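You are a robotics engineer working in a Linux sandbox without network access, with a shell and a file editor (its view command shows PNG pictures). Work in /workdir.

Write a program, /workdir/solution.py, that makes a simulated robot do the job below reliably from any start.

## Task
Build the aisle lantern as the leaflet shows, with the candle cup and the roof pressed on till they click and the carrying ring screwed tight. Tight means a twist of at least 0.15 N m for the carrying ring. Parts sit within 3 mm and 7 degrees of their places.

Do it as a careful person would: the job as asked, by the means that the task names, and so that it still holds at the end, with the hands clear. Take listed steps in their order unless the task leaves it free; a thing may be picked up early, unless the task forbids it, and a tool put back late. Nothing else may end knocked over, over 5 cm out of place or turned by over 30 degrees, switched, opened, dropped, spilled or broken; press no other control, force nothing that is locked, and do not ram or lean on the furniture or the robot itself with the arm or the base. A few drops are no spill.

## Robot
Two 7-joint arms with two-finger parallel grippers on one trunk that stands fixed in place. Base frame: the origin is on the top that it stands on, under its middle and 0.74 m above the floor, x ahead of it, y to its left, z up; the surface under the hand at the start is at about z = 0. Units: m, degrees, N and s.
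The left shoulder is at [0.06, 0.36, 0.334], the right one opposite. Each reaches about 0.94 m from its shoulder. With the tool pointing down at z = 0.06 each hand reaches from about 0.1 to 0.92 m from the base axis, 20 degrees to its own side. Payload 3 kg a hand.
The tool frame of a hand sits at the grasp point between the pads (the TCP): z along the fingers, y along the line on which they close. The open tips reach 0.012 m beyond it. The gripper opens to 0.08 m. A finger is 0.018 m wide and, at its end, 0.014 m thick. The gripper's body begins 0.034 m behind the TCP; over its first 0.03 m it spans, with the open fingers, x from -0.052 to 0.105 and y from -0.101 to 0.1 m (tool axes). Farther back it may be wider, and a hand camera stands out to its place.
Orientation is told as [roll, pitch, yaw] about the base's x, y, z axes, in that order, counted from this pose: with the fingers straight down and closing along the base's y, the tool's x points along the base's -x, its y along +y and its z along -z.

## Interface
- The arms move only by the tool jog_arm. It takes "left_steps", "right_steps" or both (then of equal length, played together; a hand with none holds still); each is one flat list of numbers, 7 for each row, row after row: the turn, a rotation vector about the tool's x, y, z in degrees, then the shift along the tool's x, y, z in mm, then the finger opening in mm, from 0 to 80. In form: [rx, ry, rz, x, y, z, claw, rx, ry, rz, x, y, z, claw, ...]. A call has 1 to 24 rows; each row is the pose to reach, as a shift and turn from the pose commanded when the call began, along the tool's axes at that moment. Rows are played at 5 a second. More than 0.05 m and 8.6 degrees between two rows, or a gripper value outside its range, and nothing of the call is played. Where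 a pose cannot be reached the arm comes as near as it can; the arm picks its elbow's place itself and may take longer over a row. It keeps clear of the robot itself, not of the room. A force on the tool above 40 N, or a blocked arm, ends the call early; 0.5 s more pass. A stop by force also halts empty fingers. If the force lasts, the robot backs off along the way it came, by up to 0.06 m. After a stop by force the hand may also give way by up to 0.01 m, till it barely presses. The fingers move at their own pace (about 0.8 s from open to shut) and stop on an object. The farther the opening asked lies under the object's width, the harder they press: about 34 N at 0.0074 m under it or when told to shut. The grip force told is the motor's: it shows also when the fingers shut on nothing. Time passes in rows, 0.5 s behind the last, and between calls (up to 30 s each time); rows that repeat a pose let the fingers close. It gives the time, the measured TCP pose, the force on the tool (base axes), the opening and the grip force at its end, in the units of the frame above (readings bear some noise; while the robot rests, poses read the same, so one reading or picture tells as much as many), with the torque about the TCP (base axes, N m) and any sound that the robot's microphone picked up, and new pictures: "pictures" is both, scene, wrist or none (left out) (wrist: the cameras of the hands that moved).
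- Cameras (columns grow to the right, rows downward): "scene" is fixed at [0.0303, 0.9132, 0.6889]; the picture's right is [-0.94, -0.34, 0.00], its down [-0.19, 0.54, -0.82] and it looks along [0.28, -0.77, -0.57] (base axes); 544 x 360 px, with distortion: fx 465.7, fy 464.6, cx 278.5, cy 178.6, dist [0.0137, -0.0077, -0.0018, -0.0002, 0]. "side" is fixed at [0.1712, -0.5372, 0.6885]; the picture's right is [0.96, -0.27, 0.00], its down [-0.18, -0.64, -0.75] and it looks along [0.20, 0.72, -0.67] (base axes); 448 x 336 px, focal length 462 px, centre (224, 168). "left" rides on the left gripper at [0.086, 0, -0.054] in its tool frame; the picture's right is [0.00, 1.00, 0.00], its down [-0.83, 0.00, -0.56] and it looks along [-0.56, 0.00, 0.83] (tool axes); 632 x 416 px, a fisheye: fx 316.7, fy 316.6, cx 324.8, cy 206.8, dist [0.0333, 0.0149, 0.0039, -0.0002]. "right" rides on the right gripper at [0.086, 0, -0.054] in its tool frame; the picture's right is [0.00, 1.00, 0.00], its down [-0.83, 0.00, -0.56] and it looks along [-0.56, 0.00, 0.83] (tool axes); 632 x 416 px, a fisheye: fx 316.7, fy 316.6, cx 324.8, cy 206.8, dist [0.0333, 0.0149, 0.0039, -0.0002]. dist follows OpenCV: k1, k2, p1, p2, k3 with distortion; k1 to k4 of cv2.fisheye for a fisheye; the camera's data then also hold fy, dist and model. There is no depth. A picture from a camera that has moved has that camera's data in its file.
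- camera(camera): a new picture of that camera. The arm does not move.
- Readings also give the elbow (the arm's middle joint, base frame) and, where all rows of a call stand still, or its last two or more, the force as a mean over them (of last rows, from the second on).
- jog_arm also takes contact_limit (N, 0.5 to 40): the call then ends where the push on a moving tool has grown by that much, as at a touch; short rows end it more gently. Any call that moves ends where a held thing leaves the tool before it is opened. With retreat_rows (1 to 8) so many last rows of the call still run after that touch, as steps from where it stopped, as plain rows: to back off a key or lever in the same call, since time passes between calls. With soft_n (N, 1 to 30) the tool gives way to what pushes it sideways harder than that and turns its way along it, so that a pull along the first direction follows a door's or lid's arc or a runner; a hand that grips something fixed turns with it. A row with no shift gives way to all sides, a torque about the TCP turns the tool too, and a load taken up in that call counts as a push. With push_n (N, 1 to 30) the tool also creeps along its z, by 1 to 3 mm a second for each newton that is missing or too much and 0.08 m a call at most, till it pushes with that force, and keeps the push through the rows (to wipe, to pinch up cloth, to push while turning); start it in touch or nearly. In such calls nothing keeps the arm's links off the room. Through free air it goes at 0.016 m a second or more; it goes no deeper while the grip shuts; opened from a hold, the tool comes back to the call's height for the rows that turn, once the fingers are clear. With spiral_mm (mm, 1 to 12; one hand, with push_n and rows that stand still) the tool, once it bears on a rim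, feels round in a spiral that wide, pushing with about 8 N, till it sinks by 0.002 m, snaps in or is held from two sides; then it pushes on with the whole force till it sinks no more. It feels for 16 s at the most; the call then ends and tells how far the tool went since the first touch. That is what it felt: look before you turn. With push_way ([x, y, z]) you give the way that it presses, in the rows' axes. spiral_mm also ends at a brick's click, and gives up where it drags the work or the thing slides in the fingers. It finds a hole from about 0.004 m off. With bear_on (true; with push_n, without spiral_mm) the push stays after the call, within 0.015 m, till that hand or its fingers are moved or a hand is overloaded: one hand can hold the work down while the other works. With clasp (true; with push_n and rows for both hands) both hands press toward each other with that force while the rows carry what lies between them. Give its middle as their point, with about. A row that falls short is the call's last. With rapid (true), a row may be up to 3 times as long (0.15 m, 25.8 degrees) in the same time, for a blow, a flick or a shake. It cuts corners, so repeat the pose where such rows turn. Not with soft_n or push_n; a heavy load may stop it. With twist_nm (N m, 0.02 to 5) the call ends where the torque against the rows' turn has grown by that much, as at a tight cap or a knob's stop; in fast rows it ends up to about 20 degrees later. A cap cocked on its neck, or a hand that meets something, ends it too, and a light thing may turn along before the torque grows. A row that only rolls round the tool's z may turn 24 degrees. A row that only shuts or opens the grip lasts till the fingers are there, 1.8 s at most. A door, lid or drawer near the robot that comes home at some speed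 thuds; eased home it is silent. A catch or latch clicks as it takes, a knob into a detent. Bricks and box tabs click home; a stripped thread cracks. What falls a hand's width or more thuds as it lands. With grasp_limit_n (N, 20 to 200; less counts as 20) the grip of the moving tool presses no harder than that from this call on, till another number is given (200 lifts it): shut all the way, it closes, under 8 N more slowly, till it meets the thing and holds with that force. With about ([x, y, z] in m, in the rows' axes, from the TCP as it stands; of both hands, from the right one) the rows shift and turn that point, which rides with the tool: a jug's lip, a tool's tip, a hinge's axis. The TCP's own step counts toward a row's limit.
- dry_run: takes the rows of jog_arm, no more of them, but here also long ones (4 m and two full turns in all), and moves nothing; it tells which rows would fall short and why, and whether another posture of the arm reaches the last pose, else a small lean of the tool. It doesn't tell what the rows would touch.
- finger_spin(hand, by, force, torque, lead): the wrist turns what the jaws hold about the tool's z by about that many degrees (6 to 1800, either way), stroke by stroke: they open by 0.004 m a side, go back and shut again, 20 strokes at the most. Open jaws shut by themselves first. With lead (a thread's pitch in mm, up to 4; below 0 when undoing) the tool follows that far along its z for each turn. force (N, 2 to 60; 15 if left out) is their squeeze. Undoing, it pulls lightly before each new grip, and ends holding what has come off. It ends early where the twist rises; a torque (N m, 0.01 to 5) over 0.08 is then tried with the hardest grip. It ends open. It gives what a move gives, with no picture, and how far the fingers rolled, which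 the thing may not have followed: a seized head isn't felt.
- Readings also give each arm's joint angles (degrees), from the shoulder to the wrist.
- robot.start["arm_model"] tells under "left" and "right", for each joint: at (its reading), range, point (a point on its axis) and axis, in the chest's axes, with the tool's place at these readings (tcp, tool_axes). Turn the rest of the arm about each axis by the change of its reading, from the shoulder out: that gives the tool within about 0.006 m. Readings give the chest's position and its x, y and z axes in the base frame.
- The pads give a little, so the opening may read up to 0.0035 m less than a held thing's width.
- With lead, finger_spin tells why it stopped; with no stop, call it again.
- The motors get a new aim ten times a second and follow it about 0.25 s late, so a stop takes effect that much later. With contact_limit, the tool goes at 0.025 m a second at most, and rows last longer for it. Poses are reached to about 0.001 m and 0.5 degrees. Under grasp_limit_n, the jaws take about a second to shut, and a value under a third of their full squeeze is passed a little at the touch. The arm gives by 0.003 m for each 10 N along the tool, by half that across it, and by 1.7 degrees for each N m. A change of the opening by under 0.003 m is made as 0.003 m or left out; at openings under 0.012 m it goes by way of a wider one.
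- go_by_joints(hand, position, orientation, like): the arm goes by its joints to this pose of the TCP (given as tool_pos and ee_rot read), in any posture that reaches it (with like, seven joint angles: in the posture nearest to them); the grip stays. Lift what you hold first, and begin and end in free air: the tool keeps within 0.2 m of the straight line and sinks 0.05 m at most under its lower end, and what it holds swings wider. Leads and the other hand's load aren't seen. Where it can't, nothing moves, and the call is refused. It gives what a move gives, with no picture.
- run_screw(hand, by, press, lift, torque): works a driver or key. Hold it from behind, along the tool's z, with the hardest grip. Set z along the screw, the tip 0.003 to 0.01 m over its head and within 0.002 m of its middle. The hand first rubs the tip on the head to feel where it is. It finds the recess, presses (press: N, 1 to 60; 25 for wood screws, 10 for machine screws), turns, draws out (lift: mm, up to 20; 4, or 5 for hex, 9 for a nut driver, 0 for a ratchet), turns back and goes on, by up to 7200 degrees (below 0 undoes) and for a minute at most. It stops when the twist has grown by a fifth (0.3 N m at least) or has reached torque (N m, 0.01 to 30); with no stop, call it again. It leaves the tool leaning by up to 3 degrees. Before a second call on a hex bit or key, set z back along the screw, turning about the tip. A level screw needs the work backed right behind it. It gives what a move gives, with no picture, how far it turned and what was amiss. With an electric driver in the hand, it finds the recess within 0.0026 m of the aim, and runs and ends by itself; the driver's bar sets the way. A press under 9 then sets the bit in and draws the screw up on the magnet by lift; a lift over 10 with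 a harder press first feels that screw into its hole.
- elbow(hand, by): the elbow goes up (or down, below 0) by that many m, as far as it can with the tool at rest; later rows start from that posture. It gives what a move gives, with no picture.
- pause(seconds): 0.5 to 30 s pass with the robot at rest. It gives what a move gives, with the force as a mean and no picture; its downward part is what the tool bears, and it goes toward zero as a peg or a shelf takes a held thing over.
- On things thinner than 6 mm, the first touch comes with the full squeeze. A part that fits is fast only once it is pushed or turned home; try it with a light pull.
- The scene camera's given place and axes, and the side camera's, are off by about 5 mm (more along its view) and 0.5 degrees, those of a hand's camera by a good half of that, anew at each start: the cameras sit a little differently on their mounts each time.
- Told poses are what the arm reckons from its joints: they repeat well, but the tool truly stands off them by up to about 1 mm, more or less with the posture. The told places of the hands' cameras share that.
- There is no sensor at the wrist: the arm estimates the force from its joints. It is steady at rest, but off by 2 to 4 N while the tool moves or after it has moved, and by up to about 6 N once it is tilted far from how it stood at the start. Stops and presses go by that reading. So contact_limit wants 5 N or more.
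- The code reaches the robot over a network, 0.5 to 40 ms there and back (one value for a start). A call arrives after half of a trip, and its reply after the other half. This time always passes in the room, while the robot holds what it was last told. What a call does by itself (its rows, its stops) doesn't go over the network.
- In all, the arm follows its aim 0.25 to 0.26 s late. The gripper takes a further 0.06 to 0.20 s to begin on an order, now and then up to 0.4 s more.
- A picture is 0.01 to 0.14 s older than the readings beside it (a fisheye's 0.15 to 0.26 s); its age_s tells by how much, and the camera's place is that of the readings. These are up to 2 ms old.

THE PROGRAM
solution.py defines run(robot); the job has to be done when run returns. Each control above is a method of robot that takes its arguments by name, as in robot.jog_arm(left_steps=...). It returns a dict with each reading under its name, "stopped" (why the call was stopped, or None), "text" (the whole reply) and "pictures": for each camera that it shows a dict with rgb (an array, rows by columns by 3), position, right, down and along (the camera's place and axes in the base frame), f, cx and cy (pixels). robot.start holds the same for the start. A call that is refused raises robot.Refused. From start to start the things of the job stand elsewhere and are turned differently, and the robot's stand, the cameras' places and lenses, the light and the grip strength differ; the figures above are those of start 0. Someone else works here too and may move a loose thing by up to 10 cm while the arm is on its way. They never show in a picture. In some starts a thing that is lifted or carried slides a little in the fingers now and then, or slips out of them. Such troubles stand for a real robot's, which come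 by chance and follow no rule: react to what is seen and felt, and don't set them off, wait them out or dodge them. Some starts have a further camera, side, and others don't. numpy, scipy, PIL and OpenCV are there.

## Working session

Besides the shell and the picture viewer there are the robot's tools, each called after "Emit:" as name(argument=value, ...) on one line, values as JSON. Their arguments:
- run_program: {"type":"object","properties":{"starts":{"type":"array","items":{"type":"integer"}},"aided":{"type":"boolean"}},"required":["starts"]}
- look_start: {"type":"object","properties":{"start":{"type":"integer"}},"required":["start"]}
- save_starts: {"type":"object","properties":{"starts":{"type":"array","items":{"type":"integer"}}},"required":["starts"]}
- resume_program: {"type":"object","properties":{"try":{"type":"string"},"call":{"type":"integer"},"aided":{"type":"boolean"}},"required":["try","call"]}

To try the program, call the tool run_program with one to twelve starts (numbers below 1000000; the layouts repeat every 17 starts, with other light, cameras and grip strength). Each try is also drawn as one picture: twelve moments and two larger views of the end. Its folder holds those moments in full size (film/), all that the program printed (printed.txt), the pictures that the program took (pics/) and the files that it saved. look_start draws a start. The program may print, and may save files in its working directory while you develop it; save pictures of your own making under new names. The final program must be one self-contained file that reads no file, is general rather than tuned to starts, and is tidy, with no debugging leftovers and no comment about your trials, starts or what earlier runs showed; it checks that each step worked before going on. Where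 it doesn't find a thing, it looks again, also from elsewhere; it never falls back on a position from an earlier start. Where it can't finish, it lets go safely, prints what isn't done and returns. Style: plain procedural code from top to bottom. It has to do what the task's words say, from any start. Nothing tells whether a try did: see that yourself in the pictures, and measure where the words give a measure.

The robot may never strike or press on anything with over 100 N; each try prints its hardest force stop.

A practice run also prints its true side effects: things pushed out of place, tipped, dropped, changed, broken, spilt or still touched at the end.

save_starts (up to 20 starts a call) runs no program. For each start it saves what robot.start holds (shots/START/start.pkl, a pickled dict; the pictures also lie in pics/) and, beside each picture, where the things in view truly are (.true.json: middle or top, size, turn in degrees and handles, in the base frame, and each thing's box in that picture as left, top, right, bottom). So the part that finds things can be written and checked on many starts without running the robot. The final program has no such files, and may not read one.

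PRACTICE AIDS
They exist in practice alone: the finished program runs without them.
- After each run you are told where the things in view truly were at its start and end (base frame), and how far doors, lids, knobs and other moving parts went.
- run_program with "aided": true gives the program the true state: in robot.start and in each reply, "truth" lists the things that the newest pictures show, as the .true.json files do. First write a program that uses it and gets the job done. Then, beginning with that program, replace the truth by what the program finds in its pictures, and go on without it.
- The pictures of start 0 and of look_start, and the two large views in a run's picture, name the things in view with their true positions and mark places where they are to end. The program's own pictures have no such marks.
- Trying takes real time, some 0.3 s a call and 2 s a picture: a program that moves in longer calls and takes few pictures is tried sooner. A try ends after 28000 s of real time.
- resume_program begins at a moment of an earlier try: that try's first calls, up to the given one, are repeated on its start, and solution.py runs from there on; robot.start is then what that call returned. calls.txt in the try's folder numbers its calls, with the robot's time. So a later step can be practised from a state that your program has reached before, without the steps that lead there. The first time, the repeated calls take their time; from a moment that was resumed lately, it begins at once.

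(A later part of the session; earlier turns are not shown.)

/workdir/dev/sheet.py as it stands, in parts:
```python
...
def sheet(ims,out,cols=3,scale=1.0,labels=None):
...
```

Emit:
run_program(starts=[8], aided=true)

```text
start 8: the program ran to its end; ended at 81 s after 68 calls; force stops 3, the hardest at 40 N; side effects: aisle lantern leaflet is still touched; picture: runs/012_start8/film.png
truly, at the start (base frame, m): lantern frame middle [0.288, 0.005, 0.072], turned -102.0 degrees; votive candle middle [0.503, 0.137, 0.026], turned -175.0 degrees; lantern pane middle [0.457, -0.048, 0.07], turned -2.0 degrees; lantern pane middle [0.455, -0.093, 0.07], turned -2.0 degrees; lantern pane middle [0.453, -0.144, 0.07], turned -2.0 degrees; lantern pane middle [0.451, -0.189, 0.07], turned -2.0 degrees; chimney hood middle [0.285, -0.227, 0.006], turned -51.0 degrees; candle cup middle [0.312, 0.38, 0.024], turned 56.0 degrees; lantern roof middle [0.369, 0.262, 0.046], turned -82.0 degrees; carrying ring middle [0.236, 0.163, 0.01], turned -176.0 degrees; leaflet middle [0.641, 0.372, 0.133], turned -89.0 degrees; pane block middle [0.454, -0.118, 0.016], turned -92.0 degrees
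truly, at the end (base frame, m): lantern frame middle [0.288, 0.005, 0.072], turned -102.0 degrees; votive candle middle [0.503, 0.137, 0.026], turned -175.0 degrees; lantern pane middle [0.457, -0.048, 0.07], turned -2.0 degrees; lantern pane middle [0.455, -0.093, 0.07], turned -2.0 degrees; lantern pane middle [0.453, -0.144, 0.07], turned -2.0 degrees; lantern pane middle [0.451, -0.189, 0.07], turned -2.0 degrees; chimney hood middle [0.368, 0.262, 0.074], turned -61.0 degrees; candle cup middle [0.312, 0.38, 0.024], turned 56.0 degrees; lantern roof middle [0.369, 0.262, 0.046], turned -82.0 degrees; carrying ring middle [0.236, 0.163, 0.01], turned -176.0 degrees; leaflet middle [0.719, 0.401, 0.139], turned -90.0 degrees; pane block middle [0.454, -0.118, 0.016], turned -92.0 degrees
s much as was asked; the  | 
touch t 27.8 pos [0.3688, 0.2619, 0.081] rot [0.2, 0.0, -29.9] F [0.2, 1.1, -0.2] T [-0.17, 0.24, 0.0] w 0.053 g 43.8 stop stopped in row 14 (left hand): the force on the tool changed by as much as was asked; the  | 
    chimney hood [0.368, 0.262, 0.074] -61.0 1 [0.068, 0.081]
    chimney hood [0.368, 0.262, 0.074] -61.0 0 [0.068, 0.08]
move right [0.2374 0.1425 0.0155] err 0.0711 stopped stopped in row 4 (right hand): the force on the tool passed its limit at 40 N (the reading | 
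move right [0.2374 0.1425 0.0155] err 0.0692 stopped stopped in row 2 (right hand): the force on the tool passed its limit at 40 N (the reading | 
ring gripped t 45.0 pos [0.24, 0.1422, 0.0854] rot [0.0, 1.3, 93.7] F [0.1, -0.3, 2.1] T [-0.02, 0.06, -0.1] w 0.0 g 30.7 stop  | 
    carrying ring [0.236, 0.163, 0.01] -176.0 107 [-0.012, 0.032]
present t 49.8 pos [0.3798, -0.03, 0.3297] rot [-0.5, -62.1, 90.6] F [-1.7, 2.8, -1.9] T [0.13, 0.07, -0.11] w 0.0 g 30.5 stop  | 
[30.9, -22.9, 3.3, 153.9, 88.6, 48.1, -121.8]
    carrying ring [0.236, 0.163, 0.01] -176.0 107 [-0.012, 0.032]
[44.5, -32.6, -8.3, 149.0, 46.7, 43.9, 7.4]
took t 58.3 pos [0.3807, -0.0031, 0.3575] rot [-44.8, -0.2, 0.0] F [0.9, -0.7, 1.4] T [0.21, 0.12, -0.28] w 0.0 g 34.6 stop  | 
 t 58.3 pos [0.3798, -0.0297, 0.3299] rot [-0.4, -62.0, 90.6] F [-1.8, 2.0, -2.0] T [0.18, 0.04, -0.1] w 0.0 g 30.6 stop  | 
    carrying ring [0.236, 0.163, 0.01] -176.0 107 [-0.012, 0.032]
    carrying ring [0.236, 0.163, 0.01] -176.0 107 [-0.012, 0.032]
    lantern roof [0.369, 0.262, 0.046] -82.0 0 [0.0, 0.092]
    carrying ring [0.236, 0.163, 0.01] -176.0 107 [-0.012, 0.032]
    carrying ring [0.236, 0.163, 0.01] -176.0 107 [-0.012, 0.032]
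move left [0.6342 0.4593 0.12  ] err 0.0349 stopped stopped in row 3 (left hand): the force on the tool changed by as much as was asked; the c | 
touch t 78.2 pos [0.6341, 0.4596, 0.1549] rot [0.7, -0.1, -90.0] F [-3.3, 1.2, 1.9] T [-0.24, -0.38, 0.04] w 0.0 g 34.2 stop stopped in row 3 (left hand): the force on the tool changed by as much as was asked; the c | 
    carrying ring [0.236, 0.163, 0.01] -176.0 107 [-0.012, 0.032]
turn t 81.0 pos [0.6201, 0.4699, 0.1155] rot [-2.0, -5.4, 144.7] F [-1.5, 0.4, 2.4] T [-0.18, -0.22, -0.39] w 0.0 g 0.1 stop stopped in row 9 (left hand): the force on the tool passed its limit at 40 N (the readings | 
    carrying ring [0.236, 0.163, 0.01] -176.0 107 [-0.012, 0.032]
    lantern roof [0.369, 0.262, 0.046] -82.0 0 [0.0, 0.092]
```

```bash
cd /workdir
cat > dev/geo.py <<'EOF'
import numpy as np, cv2, pickle
from scipy.spatial.transform import Rotation as Rot
def cam_of(pic,corr=np.zeros(6)):
    R=np.column_stack([pic['right'],pic['down'],pic['along']]); U,_,V=np.linalg.svd(R); R=U@V
    return np.array(pic['position'])+R@corr[:3], R@Rot.from_rotvec(corr[3:]).as_matrix()
def proj(pic,P,corr=np.zeros(6)):
    p,R=cam_of(pic,corr); c=(np.asarray(P,float)-p)@R
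    r=np.hypot(c[...,0],c[...,1])+1e-12; th=np.arctan2(r,c[...,2]); k=pic['dist']
    d=th*(1+k[0]*th**2+k[1]*th**4+k[2]*th**6+k[3]*th**8)/r
    return np.stack([pic['f']*d*c[...,0]+pic['cx'],pic['fy']*d*c[...,1]+pic['cy']],-1)
def rectify(pic,origin,ex,ey,half,res,corr=np.zeros(6),grid=0.005):
    a=np.arange(-half[0],half[0],res); b=np.arange(-half[1],half[1],res)
    P=np.asarray(origin)+a[None,:,None]*np.asarray(ex)+b[:,None,None]*np.asarray(ey)
    uv=proj(pic,P,corr).astype(np.float32)
    im=cv2.remap(np.ascontiguousarray(pic['rgb'][...,::-1]),uv[...,0],uv[...,1],cv2.INTER_CUBIC)
    if grid:
        for v in np.arange(-np.floor(half[0]/grid),np.floor(half[0]/grid)+1)*grid:
            for w in np.arange(-np.floor(half[1]/grid),np.floor(half[1]/grid)+1)*grid:
                cv2.circle(im,(int(round((v+half[0])/res)),int(round((w+half[1])/res))),2 if abs(v)+abs(w)<1e-9 else 1,(255,0,0),-1)
    return im
def load(run):
    L=pickle.load(open(f'/workdir/runs/{run}/log.pkl','rb'))
    return [r['pictures'][c] for t,c,r in L],L
EOF
python3 - <<'EOF'
import sys; sys.path.insert(0,'dev')
from geo import *; from sheet import sheet
P,L=load('004_start8')
a=np.radians(-12); e1=np.array([np.cos(a),np.sin(a),0]); e2=np.array([-np.sin(a),np.cos(a),0]); c=np.array([0.288,0.005,0])
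ims=[]
for i,s1,s2 in ((4,-1,-1),(5,-1,-1),(6,-1,-1),(7,1,1),(5,1,-1),(4,-1,1)):
    ims.append(rectify(P[i],c+s1*0.0515*e1+s2*0.0515*e2+[0,0,0.143],s1*e1,s2*e2,(0.02,0.02),0.0001))
sheet(ims,'view/s.png',3)
EOF
```

```text
(no output)
```

View /workdir/view/s.png

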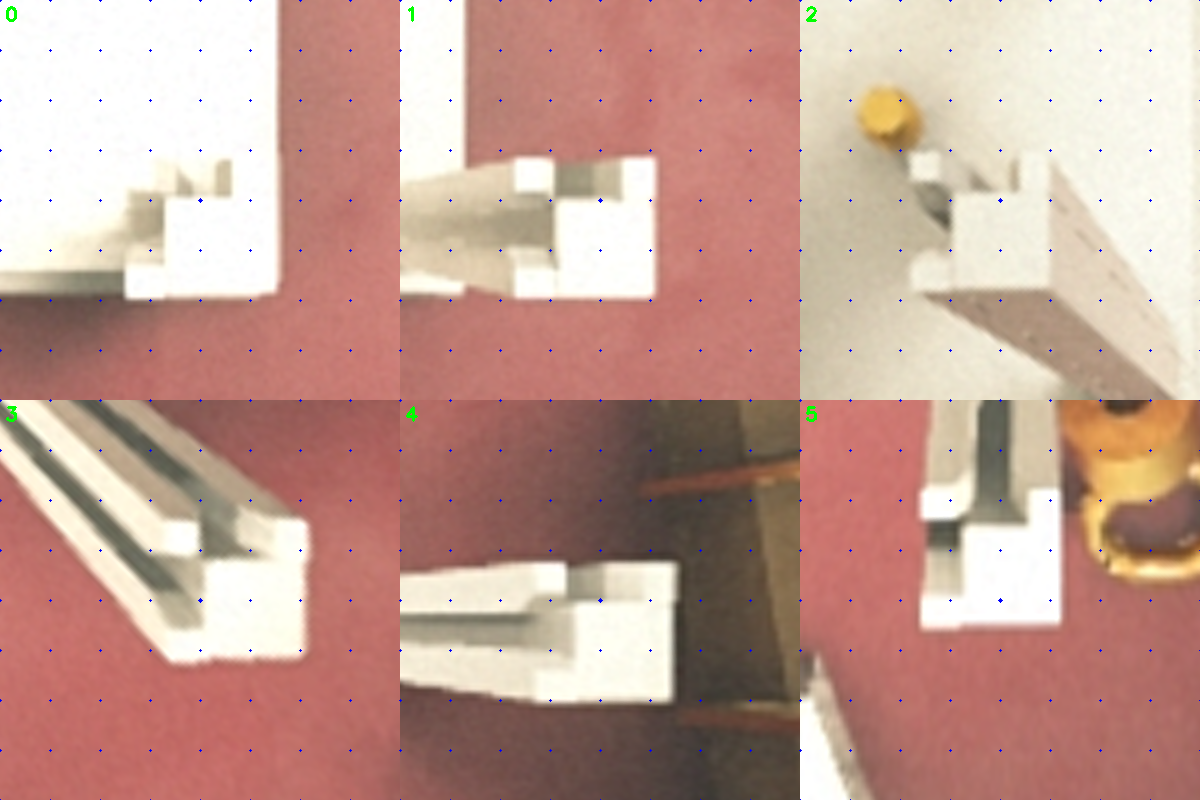

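```bash
cd /workdir; echo ------; cat dev/lib.py; echo ------; cat dev/geo.py; echo -----; cat dev/sheet.py; ls runs
```

```text
------
import numpy as np, cv2, pickle, os, time
from scipy.spatial.transform import Rotation as Rot
R0=np.diag([-1.,1,-1])
def rpy(r,p,y): return Rot.from_euler('xyz',[r,p,y],degrees=True).as_matrix()@R0
def to_rpy(R): return Rot.from_matrix(R@R0).as_euler('xyz',degrees=True)
CAM_P=np.array([0.086,0,-0.054])
CAM_R=np.array([[0,1,0],[-0.827,0,-0.5622],[-0.5622,0,0.827]]).T
class Bot:
    def __init__(s,robot):
        s.r=robot; s.last=robot.start; s.log=[]
        s.grip={h:min(80,s.last[h+'_grip_width']*1000) for h in('left','right')}
        s.truth={}
        s.note(robot.start)
    def note(s,r):
        s.last=r
        for t in r.get('truth') or []:
            pass
        return r
    def pose(s,h): return np.array(s.last[h+'_tool_pos']),rpy(*s.last[h+'_ee_rot'])
    def rows(s,h,p,R,grip,step=0.04,turn=8,hold=0):
        p0,Ra=s.pose(h)
        d=Ra.T@(np.array(p)-p0); rv=Rot.from_matrix(Ra.T@R).as_rotvec(degrees=True)
        n=int(max(1,np.ceil(np.linalg.norm(d)/step),np.ceil(np.linalg.norm(rv)/turn)))
        out=[list(rv*k/n)+list(d*1000*k/n)+[grip] for k in range(1,n+1)]
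        return out+[out[-1]]*hold
    def move(s,h,p,R=None,grip=None,step=0.04,turn=8,hold=0,quiet=True,**kw):
        if R is None: R=s.pose(h)[1]
        if grip is not None: s.grip[h]=grip
        for _ in range(8):
            rows=s.rows(h,p,R,s.grip[h],step,turn,hold)
            k=dict(kw)
            if len(rows)>24: k.pop('pictures',None)
            r=s.note(s.r.jog_arm(**{h+'_steps':[float(v) for row in rows[:24] for v in row]},**k))
            if r['stopped'] or len(rows)<=24: break
        e=np.linalg.norm(s.pose(h)[0]-p)
        if r['stopped'] or e>0.003 or not quiet: print('move',h,np.round(p,4),'err %.4f'%e,'stopped',(r['stopped'] or '')[:90],'|',extra(r))
        return r
    def joints(s,h,p,R,**kw):
        return s.note(s.r.go_by_joints(hand=h,position=[float(v) for v in p],orientation=[float(v) for v in to_rpy(R)],**kw))
    def set_grip(s,h,g,n=2,**kw):
        s.grip[h]=g
        return s.note(s.r.jog_arm(**{h+'_steps':[0,0,0,0,0,0,g]*n},**kw))
    def snap(s,cam,tag=''):
        r=s.r.camera(camera=cam)
        s.log.append((tag,cam,{**s.last,**r}))
        return r['pictures'][cam]
    def save(s,name='log.pkl'):
        pickle.dump(s.log,open(name,'wb'))
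    def show(s,h,tag=''):
        r=s.last
        print(tag,'t',r['time_s'],'pos',r[h+'_tool_pos'],'rot',r[h+'_ee_rot'],'F',r[h+'_ft_force'],'T',r[h+'_ft_torque'],'w',r[h+'_grip_width'],'g',r[h+'_grasp_force'],'stop',(r['stopped'] or '')[:90],'|',extra(r))
def extra(r):
    return ' / '.join(l for l in r['text'].split('\n') if not l.startswith(('time_s','left_','right_','chest','left joints','right joints','stopped in','stops so far')))
def view_pose(target,dist,yaw,tilt):
    """tool pose so the camera's axis hits target; tilt = camera's angle from straight down"""
    R=rpy(0,34.2-tilt,0); R=Rot.from_euler('z',yaw,degrees=True).as_matrix()@R
    c=np.array(target)-dist*(R@CAM_R[:,2])
    return c-R@CAM_P,R
def level_view(b,h,target,dist,az,elev,like=None):
    """camera of hand h looks at target, heading az, looking down by elev"""
    R=Rot.from_euler('z',az,degrees=True).as_matrix()@rpy(0,34.2-(90-elev),0)
    c=np.array(target)-dist*(R@CAM_R[:,2])
    return c-R@CAM_P,R
def things(b,name,cam='scene'):
    r=b.r.camera(camera=cam)
    return [t for t in r['truth'] if t['name']==name]
def watch(b,h,target,opts):
    for d,az,el in opts:
        p,R=level_view(b,h,target,d,az,el)
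        try: b.joints(h,p,R); return True
        except b.r.Refused as e: pass
    print('no view')
------
import numpy as np, cv2, pickle
from scipy.spatial.transform import Rotation as Rot
def cam_of(pic,corr=np.zeros(6)):
    R=np.column_stack([pic['right'],pic['down'],pic['along']]); U,_,V=np.linalg.svd(R); R=U@V
    return np.array(pic['position'])+R@corr[:3], R@Rot.from_rotvec(corr[3:]).as_matrix()
def proj(pic,P,corr=np.zeros(6)):
    p,R=cam_of(pic,corr); c=(np.asarray(P,float)-p)@R
    r=np.hypot(c[...,0],c[...,1])+1e-12; th=np.arctan2(r,c[...,2]); k=pic['dist']
    d=th*(1+k[0]*th**2+k[1]*th**4+k[2]*th**6+k[3]*th**8)/r
    return np.stack([pic['f']*d*c[...,0]+pic['cx'],pic['fy']*d*c[...,1]+pic['cy']],-1)
def rectify(pic,origin,ex,ey,half,res,corr=np.zeros(6),grid=0.005):
    a=np.arange(-half[0],half[0],res); b=np.arange(-half[1],half[1],res)
    P=np.asarray(origin)+a[None,:,None]*np.asarray(ex)+b[:,None,None]*np.asarray(ey)
    uv=proj(pic,P,corr).astype(np.float32)
    im=cv2.remap(np.ascontiguousarray(pic['rgb'][...,::-1]),uv[...,0],uv[...,1],cv2.INTER_CUBIC)
    if grid:
        for v in np.arange(-np.floor(half[0]/grid),np.floor(half[0]/grid)+1)*grid:
            for w in np.arange(-np.floor(half[1]/grid),np.floor(half[1]/grid)+1)*grid:
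                cv2.circle(im,(int(round((v+half[0])/res)),int(round((w+half[1])/res))),2 if abs(v)+abs(w)<1e-9 else 1,(255,0,0),-1)
    return im
def load(run):
    L=pickle.load(open(f'/workdir/runs/{run}/log.pkl','rb'))
    return [r['pictures'][c] for t,c,r in L],L
-----
import sys,pickle,cv2,numpy as np
def sheet(ims,out,cols=3,scale=1.0,labels=None):
    ims=[cv2.resize(i,None,fx=scale,fy=scale,interpolation=cv2.INTER_CUBIC if scale>=1 else cv2.INTER_AREA) for i in ims]
    H=max(i.shape[0] for i in ims);W=max(i.shape[1] for i in ims)
    rows=(len(ims)+cols-1)//cols
    S=np.zeros((H*rows,W*cols,3),np.uint8)
    for k,i in enumerate(ims):
        y,x=k//cols*H,k%cols*W
        S[y:y+i.shape[0],x:x+i.shape[1]]=i
        cv2.putText(S,str(labels[k] if labels else k),(x+5,y+20),0,0.6,(0,255,0),2)
    cv2.imwrite(out,S)
if __name__=='__main__':
    L=pickle.load(open(sys.argv[1],'rb'))
    idx=eval(sys.argv[2]) if len(sys.argv)>2 and sys.argv[2]!='all' else range(len(L))
    cols=int(sys.argv[3]) if len(sys.argv)>3 else 3
    sc=float(sys.argv[4]) if len(sys.argv)>4 else 1
    crop=eval(sys.argv[5]) if len(sys.argv)>5 else None
    ims=[L[i][2]['pictures'][L[i][1]]['rgb'][...,::-1] for i in idx]
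    if crop: ims=[i[crop[1]:crop[3],crop[0]:crop[2]] for i in ims]
    sheet(ims,'view/s.png',cols,sc,[f'{i} {L[i][0]}' for i in idx])
002_start1
003_start1
004_start8
005_start0
006_start11
007_start11
008_start11
009_start11
010_start11
011_start3
012_start8
```

```bash
cd /workdir; cat dev/ringtest.py; echo -----; cat solution.py; echo ----; cat shots/0/pics/000_scene.true.json | head -c 3000; ls shots/0 shots/0/pics
```

```text
import sys,os
sys.path.insert(0,'/workdir/dev')
from lib import *
def run(robot):
    b=Bot(robot); h='right'
    T={t['name']:t for t in robot.start['truth']}
    def see(tag,cam):
        b.snap(cam,tag)
        for t in b.log[-1][2]['truth']: T[t['name']]=t
    def tr(n):
        t=T[n]; print('   ',n,t['centre'],t['yaw'],t['tilt'],t['foot_top_z'])
    def fine(h,p,R=None,**k):
        b.move(h,p,R,hold=1,**k); b.move(h,p,R,hold=1)
    b.move('left',[0.4,0.4,0.42],rpy(0,0,0))
    b.move(h,[0.4,-0.3,0.35],rpy(0,0,0),grip=80)
    # hood onto the roof where it stands
    c=T['chimney hood']['centre']
    for k in range(3):
        b.move(h,[c[0],c[1],0.3],rpy(0,0,0),grip=70); b.move(h,[c[0],c[1],0.12],hold=5); see('hood',h); c=T['chimney hood']['centre']
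        fine(h,[c[0],c[1],0.0128]); b.set_grip(h,0,1); b.show(h,'hood gripped'); r=b.move(h,[c[0],c[1],0.3]); b.show(h,'up'); see('held',h); tr('chimney hood'); c=T['chimney hood']['centre']
        if not r['stopped']: break
    fc=T['lantern roof']['centre']
    b.move(h,[fc[0],fc[1],0.3],rpy(0,0,60)); fine(h,[fc[0],fc[1],0.115]); see('over',h); tr('chimney hood'); tr('lantern roof')
    b.move(h,[fc[0],fc[1],0.075],contact_limit=5,step=0.003); b.show(h,'touch'); see('touch',h); tr('chimney hood')
    if b.pose(h)[0][2]>0.09:
        b.note(robot.jog_arm(right_steps=[0,0,0,0,0,0,0]*5,push_n=8,spiral_mm=4)); b.show(h,'spiral'); see('sp',h); tr('chimney hood')
    b.set_grip(h,75,1); b.move(h,[fc[0],fc[1],0.13]); see('after',h); tr('chimney hood'); b.move(h,[fc[0],fc[1],0.3]); b.move(h,[0.4,-0.3,0.35],rpy(0,0,0))
    for k in range(2):
        t=T['carrying ring']; az=t['yaw']-90; a=np.array([np.cos(np.radians(az)),np.sin(np.radians(az)),0])
        nut=np.array(t['centre'])-0.0205*a; nut[2]=0.0155
        b.move(h,[nut[0],nut[1],0.15],rpy(0,0,az),grip=45,hold=5); see('ring',h)
    fine(h,nut); b.set_grip(h,0,1); b.show(h,'ring gripped'); see('gripped',h); b.move(h,[nut[0],nut[1],0.3]); see('held',h); tr('carrying ring')
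    s17,c17=np.sin(np.radians(17)),np.cos(np.radians(17))
    RA=Rot.from_euler('x',62,degrees=True).as_matrix()@rpy(0,0,90); pA=np.array([0.38,-0.03,0.33])
    b.joints(h,pA,RA); b.show(h,'present'); print(b.last['right_joint angles']); see('present',h); tr('carrying ring')
    ax=RA@np.array([-c17,0,s17]); nn=RA@np.array([s17,0,c17])
    RB=np.column_stack([np.cross(nn,-ax),nn,-ax])
    if RB[0,0]>0: RB=RB@np.diag([-1,-1,1])
    b.joints('left',pA+ax*0.11,RB); print(b.last['left_joint angles']); b.set_grip('left',24,1); see('taker','left')
    fine('left',pA+ax*0.065,RB); see('taker','left')
    fine('left',pA+ax*0.038,RB); see('taker','left'); see('taker',h)
    b.set_grip('left',0,1); b.show('left','took'); b.show(h); b.set_grip(h,45,1); b.move('left',pA+ax*0.12); see('took','left'); tr('carrying ring')
    b.joints(h,[0.4,-0.3,0.35],rpy(0,0,0))
    h='left'
    b.move(h,[fc[0],fc[1],0.3],rpy(0,0,-90)); fine(h,[fc[0],fc[1],0.155]); see('over',h); tr('carrying ring'); tr('lantern roof')
    for k in range(2):
        d=np.array(T['carrying ring']['centre'])-np.array(T['lantern roof']['centre'])
        p=b.pose(h)[0]-[d[0],d[1],0]; fine(h,p); see('over',h); tr('carrying ring')
    watch(b,'right',[fc[0],fc[1],0.09],[(0.25,80,30),(0.28,80,35),(0.3,80,45)])
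    b.move(h,[p[0],p[1],0.12],contact_limit=5,step=0.003); b.show(h,'touch'); see('touch',h); see('touch','right'); tr('carrying ring')
    b.save()
    for k in range(14):
        rows=[[0,0,18*(i+1),0,0,0,0] for i in range(10)]
        b.note(robot.jog_arm(left_steps=[v for r in rows for v in r],push_n=6,twist_nm=0.25)); b.show(h,'turn'); see('turn',h); tr('carrying ring'); tr('lantern roof')
        if b.last['stopped']: break
        b.set_grip(h,60,1); b.move(h,b.pose(h)[0],b.pose(h)[1]@Rot.from_euler('z',-90,degrees=True).as_matrix(),turn=20); b.move(h,b.pose(h)[0],b.pose(h)[1]@Rot.from_euler('z',-90,degrees=True).as_matrix(),turn=20,hold=1)
        b.set_grip(h,0,1); b.show(h,'regrip')
        b.save()
    see('end','right'); b.save()
-----
import sys,os
sys.path.insert(0,'/workdir/dev')
from lib import *
def run(robot):
    b=Bot(robot); h='right'
    T={t['name']:t for t in robot.start['truth']}
    def see(tag,cam):
        b.snap(cam,tag)
        for t in b.log[-1][2]['truth']: T[t['name']]=t
    def tr(n):
        t=T[n]; print('   ',n,t['centre'],t['yaw'],t['tilt'],t['foot_top_z'])
    def fine(h,p,R=None,**k):
        b.move(h,p,R,hold=1,**k); b.move(h,p,R,hold=1)
    b.move('left',[0.4,0.4,0.42],rpy(0,0,0))
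    b.move(h,[0.4,-0.3,0.35],rpy(0,0,0),grip=80)
    # hood onto the roof where it stands
    c=T['chimney hood']['centre']; b.move(h,[0.35,-0.55,0.4]); h='left'; b.move(h,[0.42,0.1,0.35],rpy(0,0,-30))
    for k in range(3):
        b.move(h,[c[0],c[1],0.3],rpy(0,0,-20),grip=70); b.move(h,[c[0],c[1],0.12],hold=5); see('hood',h); c=T['chimney hood']['centre']
        fine(h,[c[0],c[1],0.0128]); b.set_grip(h,0,1); b.show(h,'hood gripped'); r=b.move(h,[c[0],c[1],0.3]); b.show(h,'up'); see('held',h); tr('chimney hood'); c=T['chimney hood']['centre']
        if not r['stopped']: break
    fc=T['lantern roof']['centre']
    b.move(h,[fc[0],fc[1],0.3],rpy(0,0,-30)); fine(h,[fc[0],fc[1],0.115]); see('over',h); tr('chimney hood'); tr('lantern roof')
    b.move(h,[fc[0],fc[1],0.075],contact_limit=5,step=0.003); b.show(h,'touch'); see('touch',h); tr('chimney hood')
    if b.pose(h)[0][2]>0.09:
        b.note(robot.jog_arm(left_steps=[0,0,0,0,0,0,0]*5,push_n=8,spiral_mm=4)); b.show(h,'spiral'); see('sp',h); tr('chimney hood')
    b.set_grip(h,75,1); b.move(h,[fc[0],fc[1],0.13]); see('after',h); tr('chimney hood'); b.move(h,[fc[0],fc[1],0.3]); b.move(h,[0.42,0.5,0.42],rpy(0,0,0)); h='right'; b.move(h,[0.4,-0.1,0.33],rpy(0,0,60))
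    for k in range(2):
        t=T['carrying ring']; az=(t['yaw']-90+120)%360-120; a=np.array([np.cos(np.radians(az)),np.sin(np.radians(az)),0])
        nut=np.array(t['centre'])-0.0205*a; nut[2]=0.0155
        b.move(h,[nut[0],nut[1],0.3 if k==0 else 0.15],rpy(0,0,az),grip=45,hold=5); see('ring',h)
    fine(h,nut); b.set_grip(h,0,1); b.show(h,'ring gripped'); see('gripped',h); b.move(h,[nut[0],nut[1],0.3]); see('held',h); tr('carrying ring')
    s17,c17=np.sin(np.radians(17)),np.cos(np.radians(17))
    RA=Rot.from_euler('x',62,degrees=True).as_matrix()@rpy(0,0,90); pA=np.array([0.38,-0.03,0.33])
    b.joints(h,pA,RA); b.show(h,'present'); print(b.last['right_joint angles']); see('present',h); tr('carrying ring')
    ax=RA@np.array([-c17,0,s17]); nn=RA@np.array([s17,0,c17])
    RB=np.column_stack([np.cross(nn,-ax),nn,-ax])
    if RB[0,0]>0: RB=RB@np.diag([-1,-1,1])
    b.joints('left',pA+ax*0.11,RB); print(b.last['left_joint angles']); b.set_grip('left',24,1); see('taker','left')
    fine('left',pA+ax*0.065,RB); see('taker','left')
    fine('left',pA+ax*0.038,RB); see('taker','left'); see('taker',h)
    b.set_grip('left',0,1); b.show('left','took'); b.show(h); b.set_grip(h,45,1); b.move('left',pA+ax*0.12); see('took','left'); tr('carrying ring')
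    b.joints(h,[0.4,-0.3,0.35],rpy(0,0,0))
    h='left'
    b.move(h,[fc[0],fc[1],0.3],rpy(0,0,-90)); fine(h,[fc[0],fc[1],0.155]); see('over',h); tr('carrying ring'); tr('lantern roof')
    for k in range(2):
        d=np.array(T['carrying ring']['centre'])-np.array(T['lantern roof']['centre'])
        p=b.pose(h)[0]-[d[0],d[1],0]; fine(h,p); see('over',h); tr('carrying ring')
    watch(b,'right',[fc[0],fc[1],0.09],[(0.25,80,30),(0.28,80,35),(0.3,80,45)])
    b.move(h,[p[0],p[1],0.12],contact_limit=5,step=0.003); b.show(h,'touch'); see('touch',h); see('touch','right'); tr('carrying ring')
    b.save()
    for k in range(14):
        rows=[[0,0,18*(i+1),0,0,0,0] for i in range(10)]
        b.note(robot.jog_arm(left_steps=[v for r in rows for v in r],push_n=6,twist_nm=0.25)); b.show(h,'turn'); see('turn',h); tr('carrying ring'); tr('lantern roof')
        if b.last['stopped']: break
        b.set_grip(h,60,1); b.move(h,b.pose(h)[0],b.pose(h)[1]@Rot.from_euler('z',-90,degrees=True).as_matrix(),turn=20); b.move(h,b.pose(h)[0],b.pose(h)[1]@Rot.from_euler('z',-90,degrees=True).as_matrix(),turn=20,hold=1)
        b.set_grip(h,0,1); b.show(h,'regrip')
        b.save()
    see('end','right'); b.save()
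----
{"time_s": 0.0, "things": [{"name": "lantern frame", "centre": [0.179, 0.191, 0.072], "size": [0.134, 0.134, 0.143], "yaw": -88.0, "tilt": 0, "foot_top_z": [0.0, 0.143], "box": [288, 174, 355, 272]}, {"name": "votive candle", "centre": [0.295, 0.24, 0.026], "size": [0.036, 0.036, 0.052], "yaw": 149.0, "tilt": 0, "foot_top_z": [0.0, 0.052], "box": [259, 228, 277, 256]}, {"name": "lantern pane", "centre": [0.379, 0.02, 0.07], "size": [0.097, 0.003, 0.123], "yaw": -6.0, "tilt": 2, "foot_top_z": [0.008, 0.131], "box": [249, 137, 286, 189]}, {"name": "lantern pane", "centre": [0.374, -0.024, 0.07], "size": [0.097, 0.003, 0.123], "yaw": -6.0, "tilt": 2, "foot_top_z": [0.008, 0.131], "box": [257, 130, 292, 179]}, {"name": "lantern pane", "centre": [0.368, -0.075, 0.07], "size": [0.097, 0.003, 0.123], "yaw": -6.0, "tilt": 2, "foot_top_z": [0.008, 0.131], "box": [267, 121, 301, 170]}, {"name": "lantern pane", "centre": [0.363, -0.119, 0.07], "size": [0.097, 0.003, 0.123], "yaw": -6.0, "tilt": 2, "foot_top_z": [0.008, 0.131], "box": [274, 114, 308, 161]}, {"name": "chimney hood", "centre": [0.523, -0.002, 0.006], "size": [0.054, 0.054, 0.012], "yaw": -123.0, "tilt": 0, "foot_top_z": [0.0, 0.012], "box": [210, 163, 230, 177]}, {"name": "candle cup", "centre": [0.436, 0.133, 0.024], "size": [0.045, 0.045, 0.048], "yaw": 61.0, "tilt": 0, "foot_top_z": [0.0, 0.048], "box": [218, 186, 238, 213]}, {"name": "lantern roof", "centre": [0.338, 0.445, 0.046], "size": [0.126, 0.126, 0.092], "yaw": -97.0, "tilt": 0, "foot_top_z": [0.0, 0.092], "box": [157, 280, 254, 360]}, {"name": "carrying ring", "centre": [0.21, -0.006, 0.01], "size": [0.038, 0.028, 0.055], "yaw": 56.0, "tilt": 107, "foot_top_z": [-0.011, 0.032], "box": [325, 186, 346, 198]}, {"name": "leaflet", "centre": [0.615, 0.392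, 0.133], "size": [0.42, 0.193, 0.265], "yaw": -86.0, "tilt": 0, "foot_top_z": [0.0, 0.265], "box": [-1, 146, 184, 361]}, {"name": "pane block", "centre": [0.371, -0.049, 0.016], "size": [0.192, 0.08, 0.032], "yaw": -96.0, "tilt": 0, "foot_top_z": [0.0, 0.032], "box": [248, 143, 308, 195]}]}shots/0:
pics
start.pkl

shots/0/pics:
000_left.json
000_left.png
000_left.true.json
000_right.json
000_right.png
000_right.true.json
000_scene.json
000_scene.png
000_scene.true.json
000_side.json
000_side.png
000_side.true.json
```

```bash
cd /workdir; python3 - <<'E'
import cv2,sys
sys.path.insert(0,'dev')
from sheet import sheet
ims=[cv2.imread(f'shots/0/pics/000_{c}.png') for c in ['scene','side','left','right']]
sheet(ims,'view/s.png',2,1.0,['scene','side','left','right'])
E
```

```text
(no output)
```

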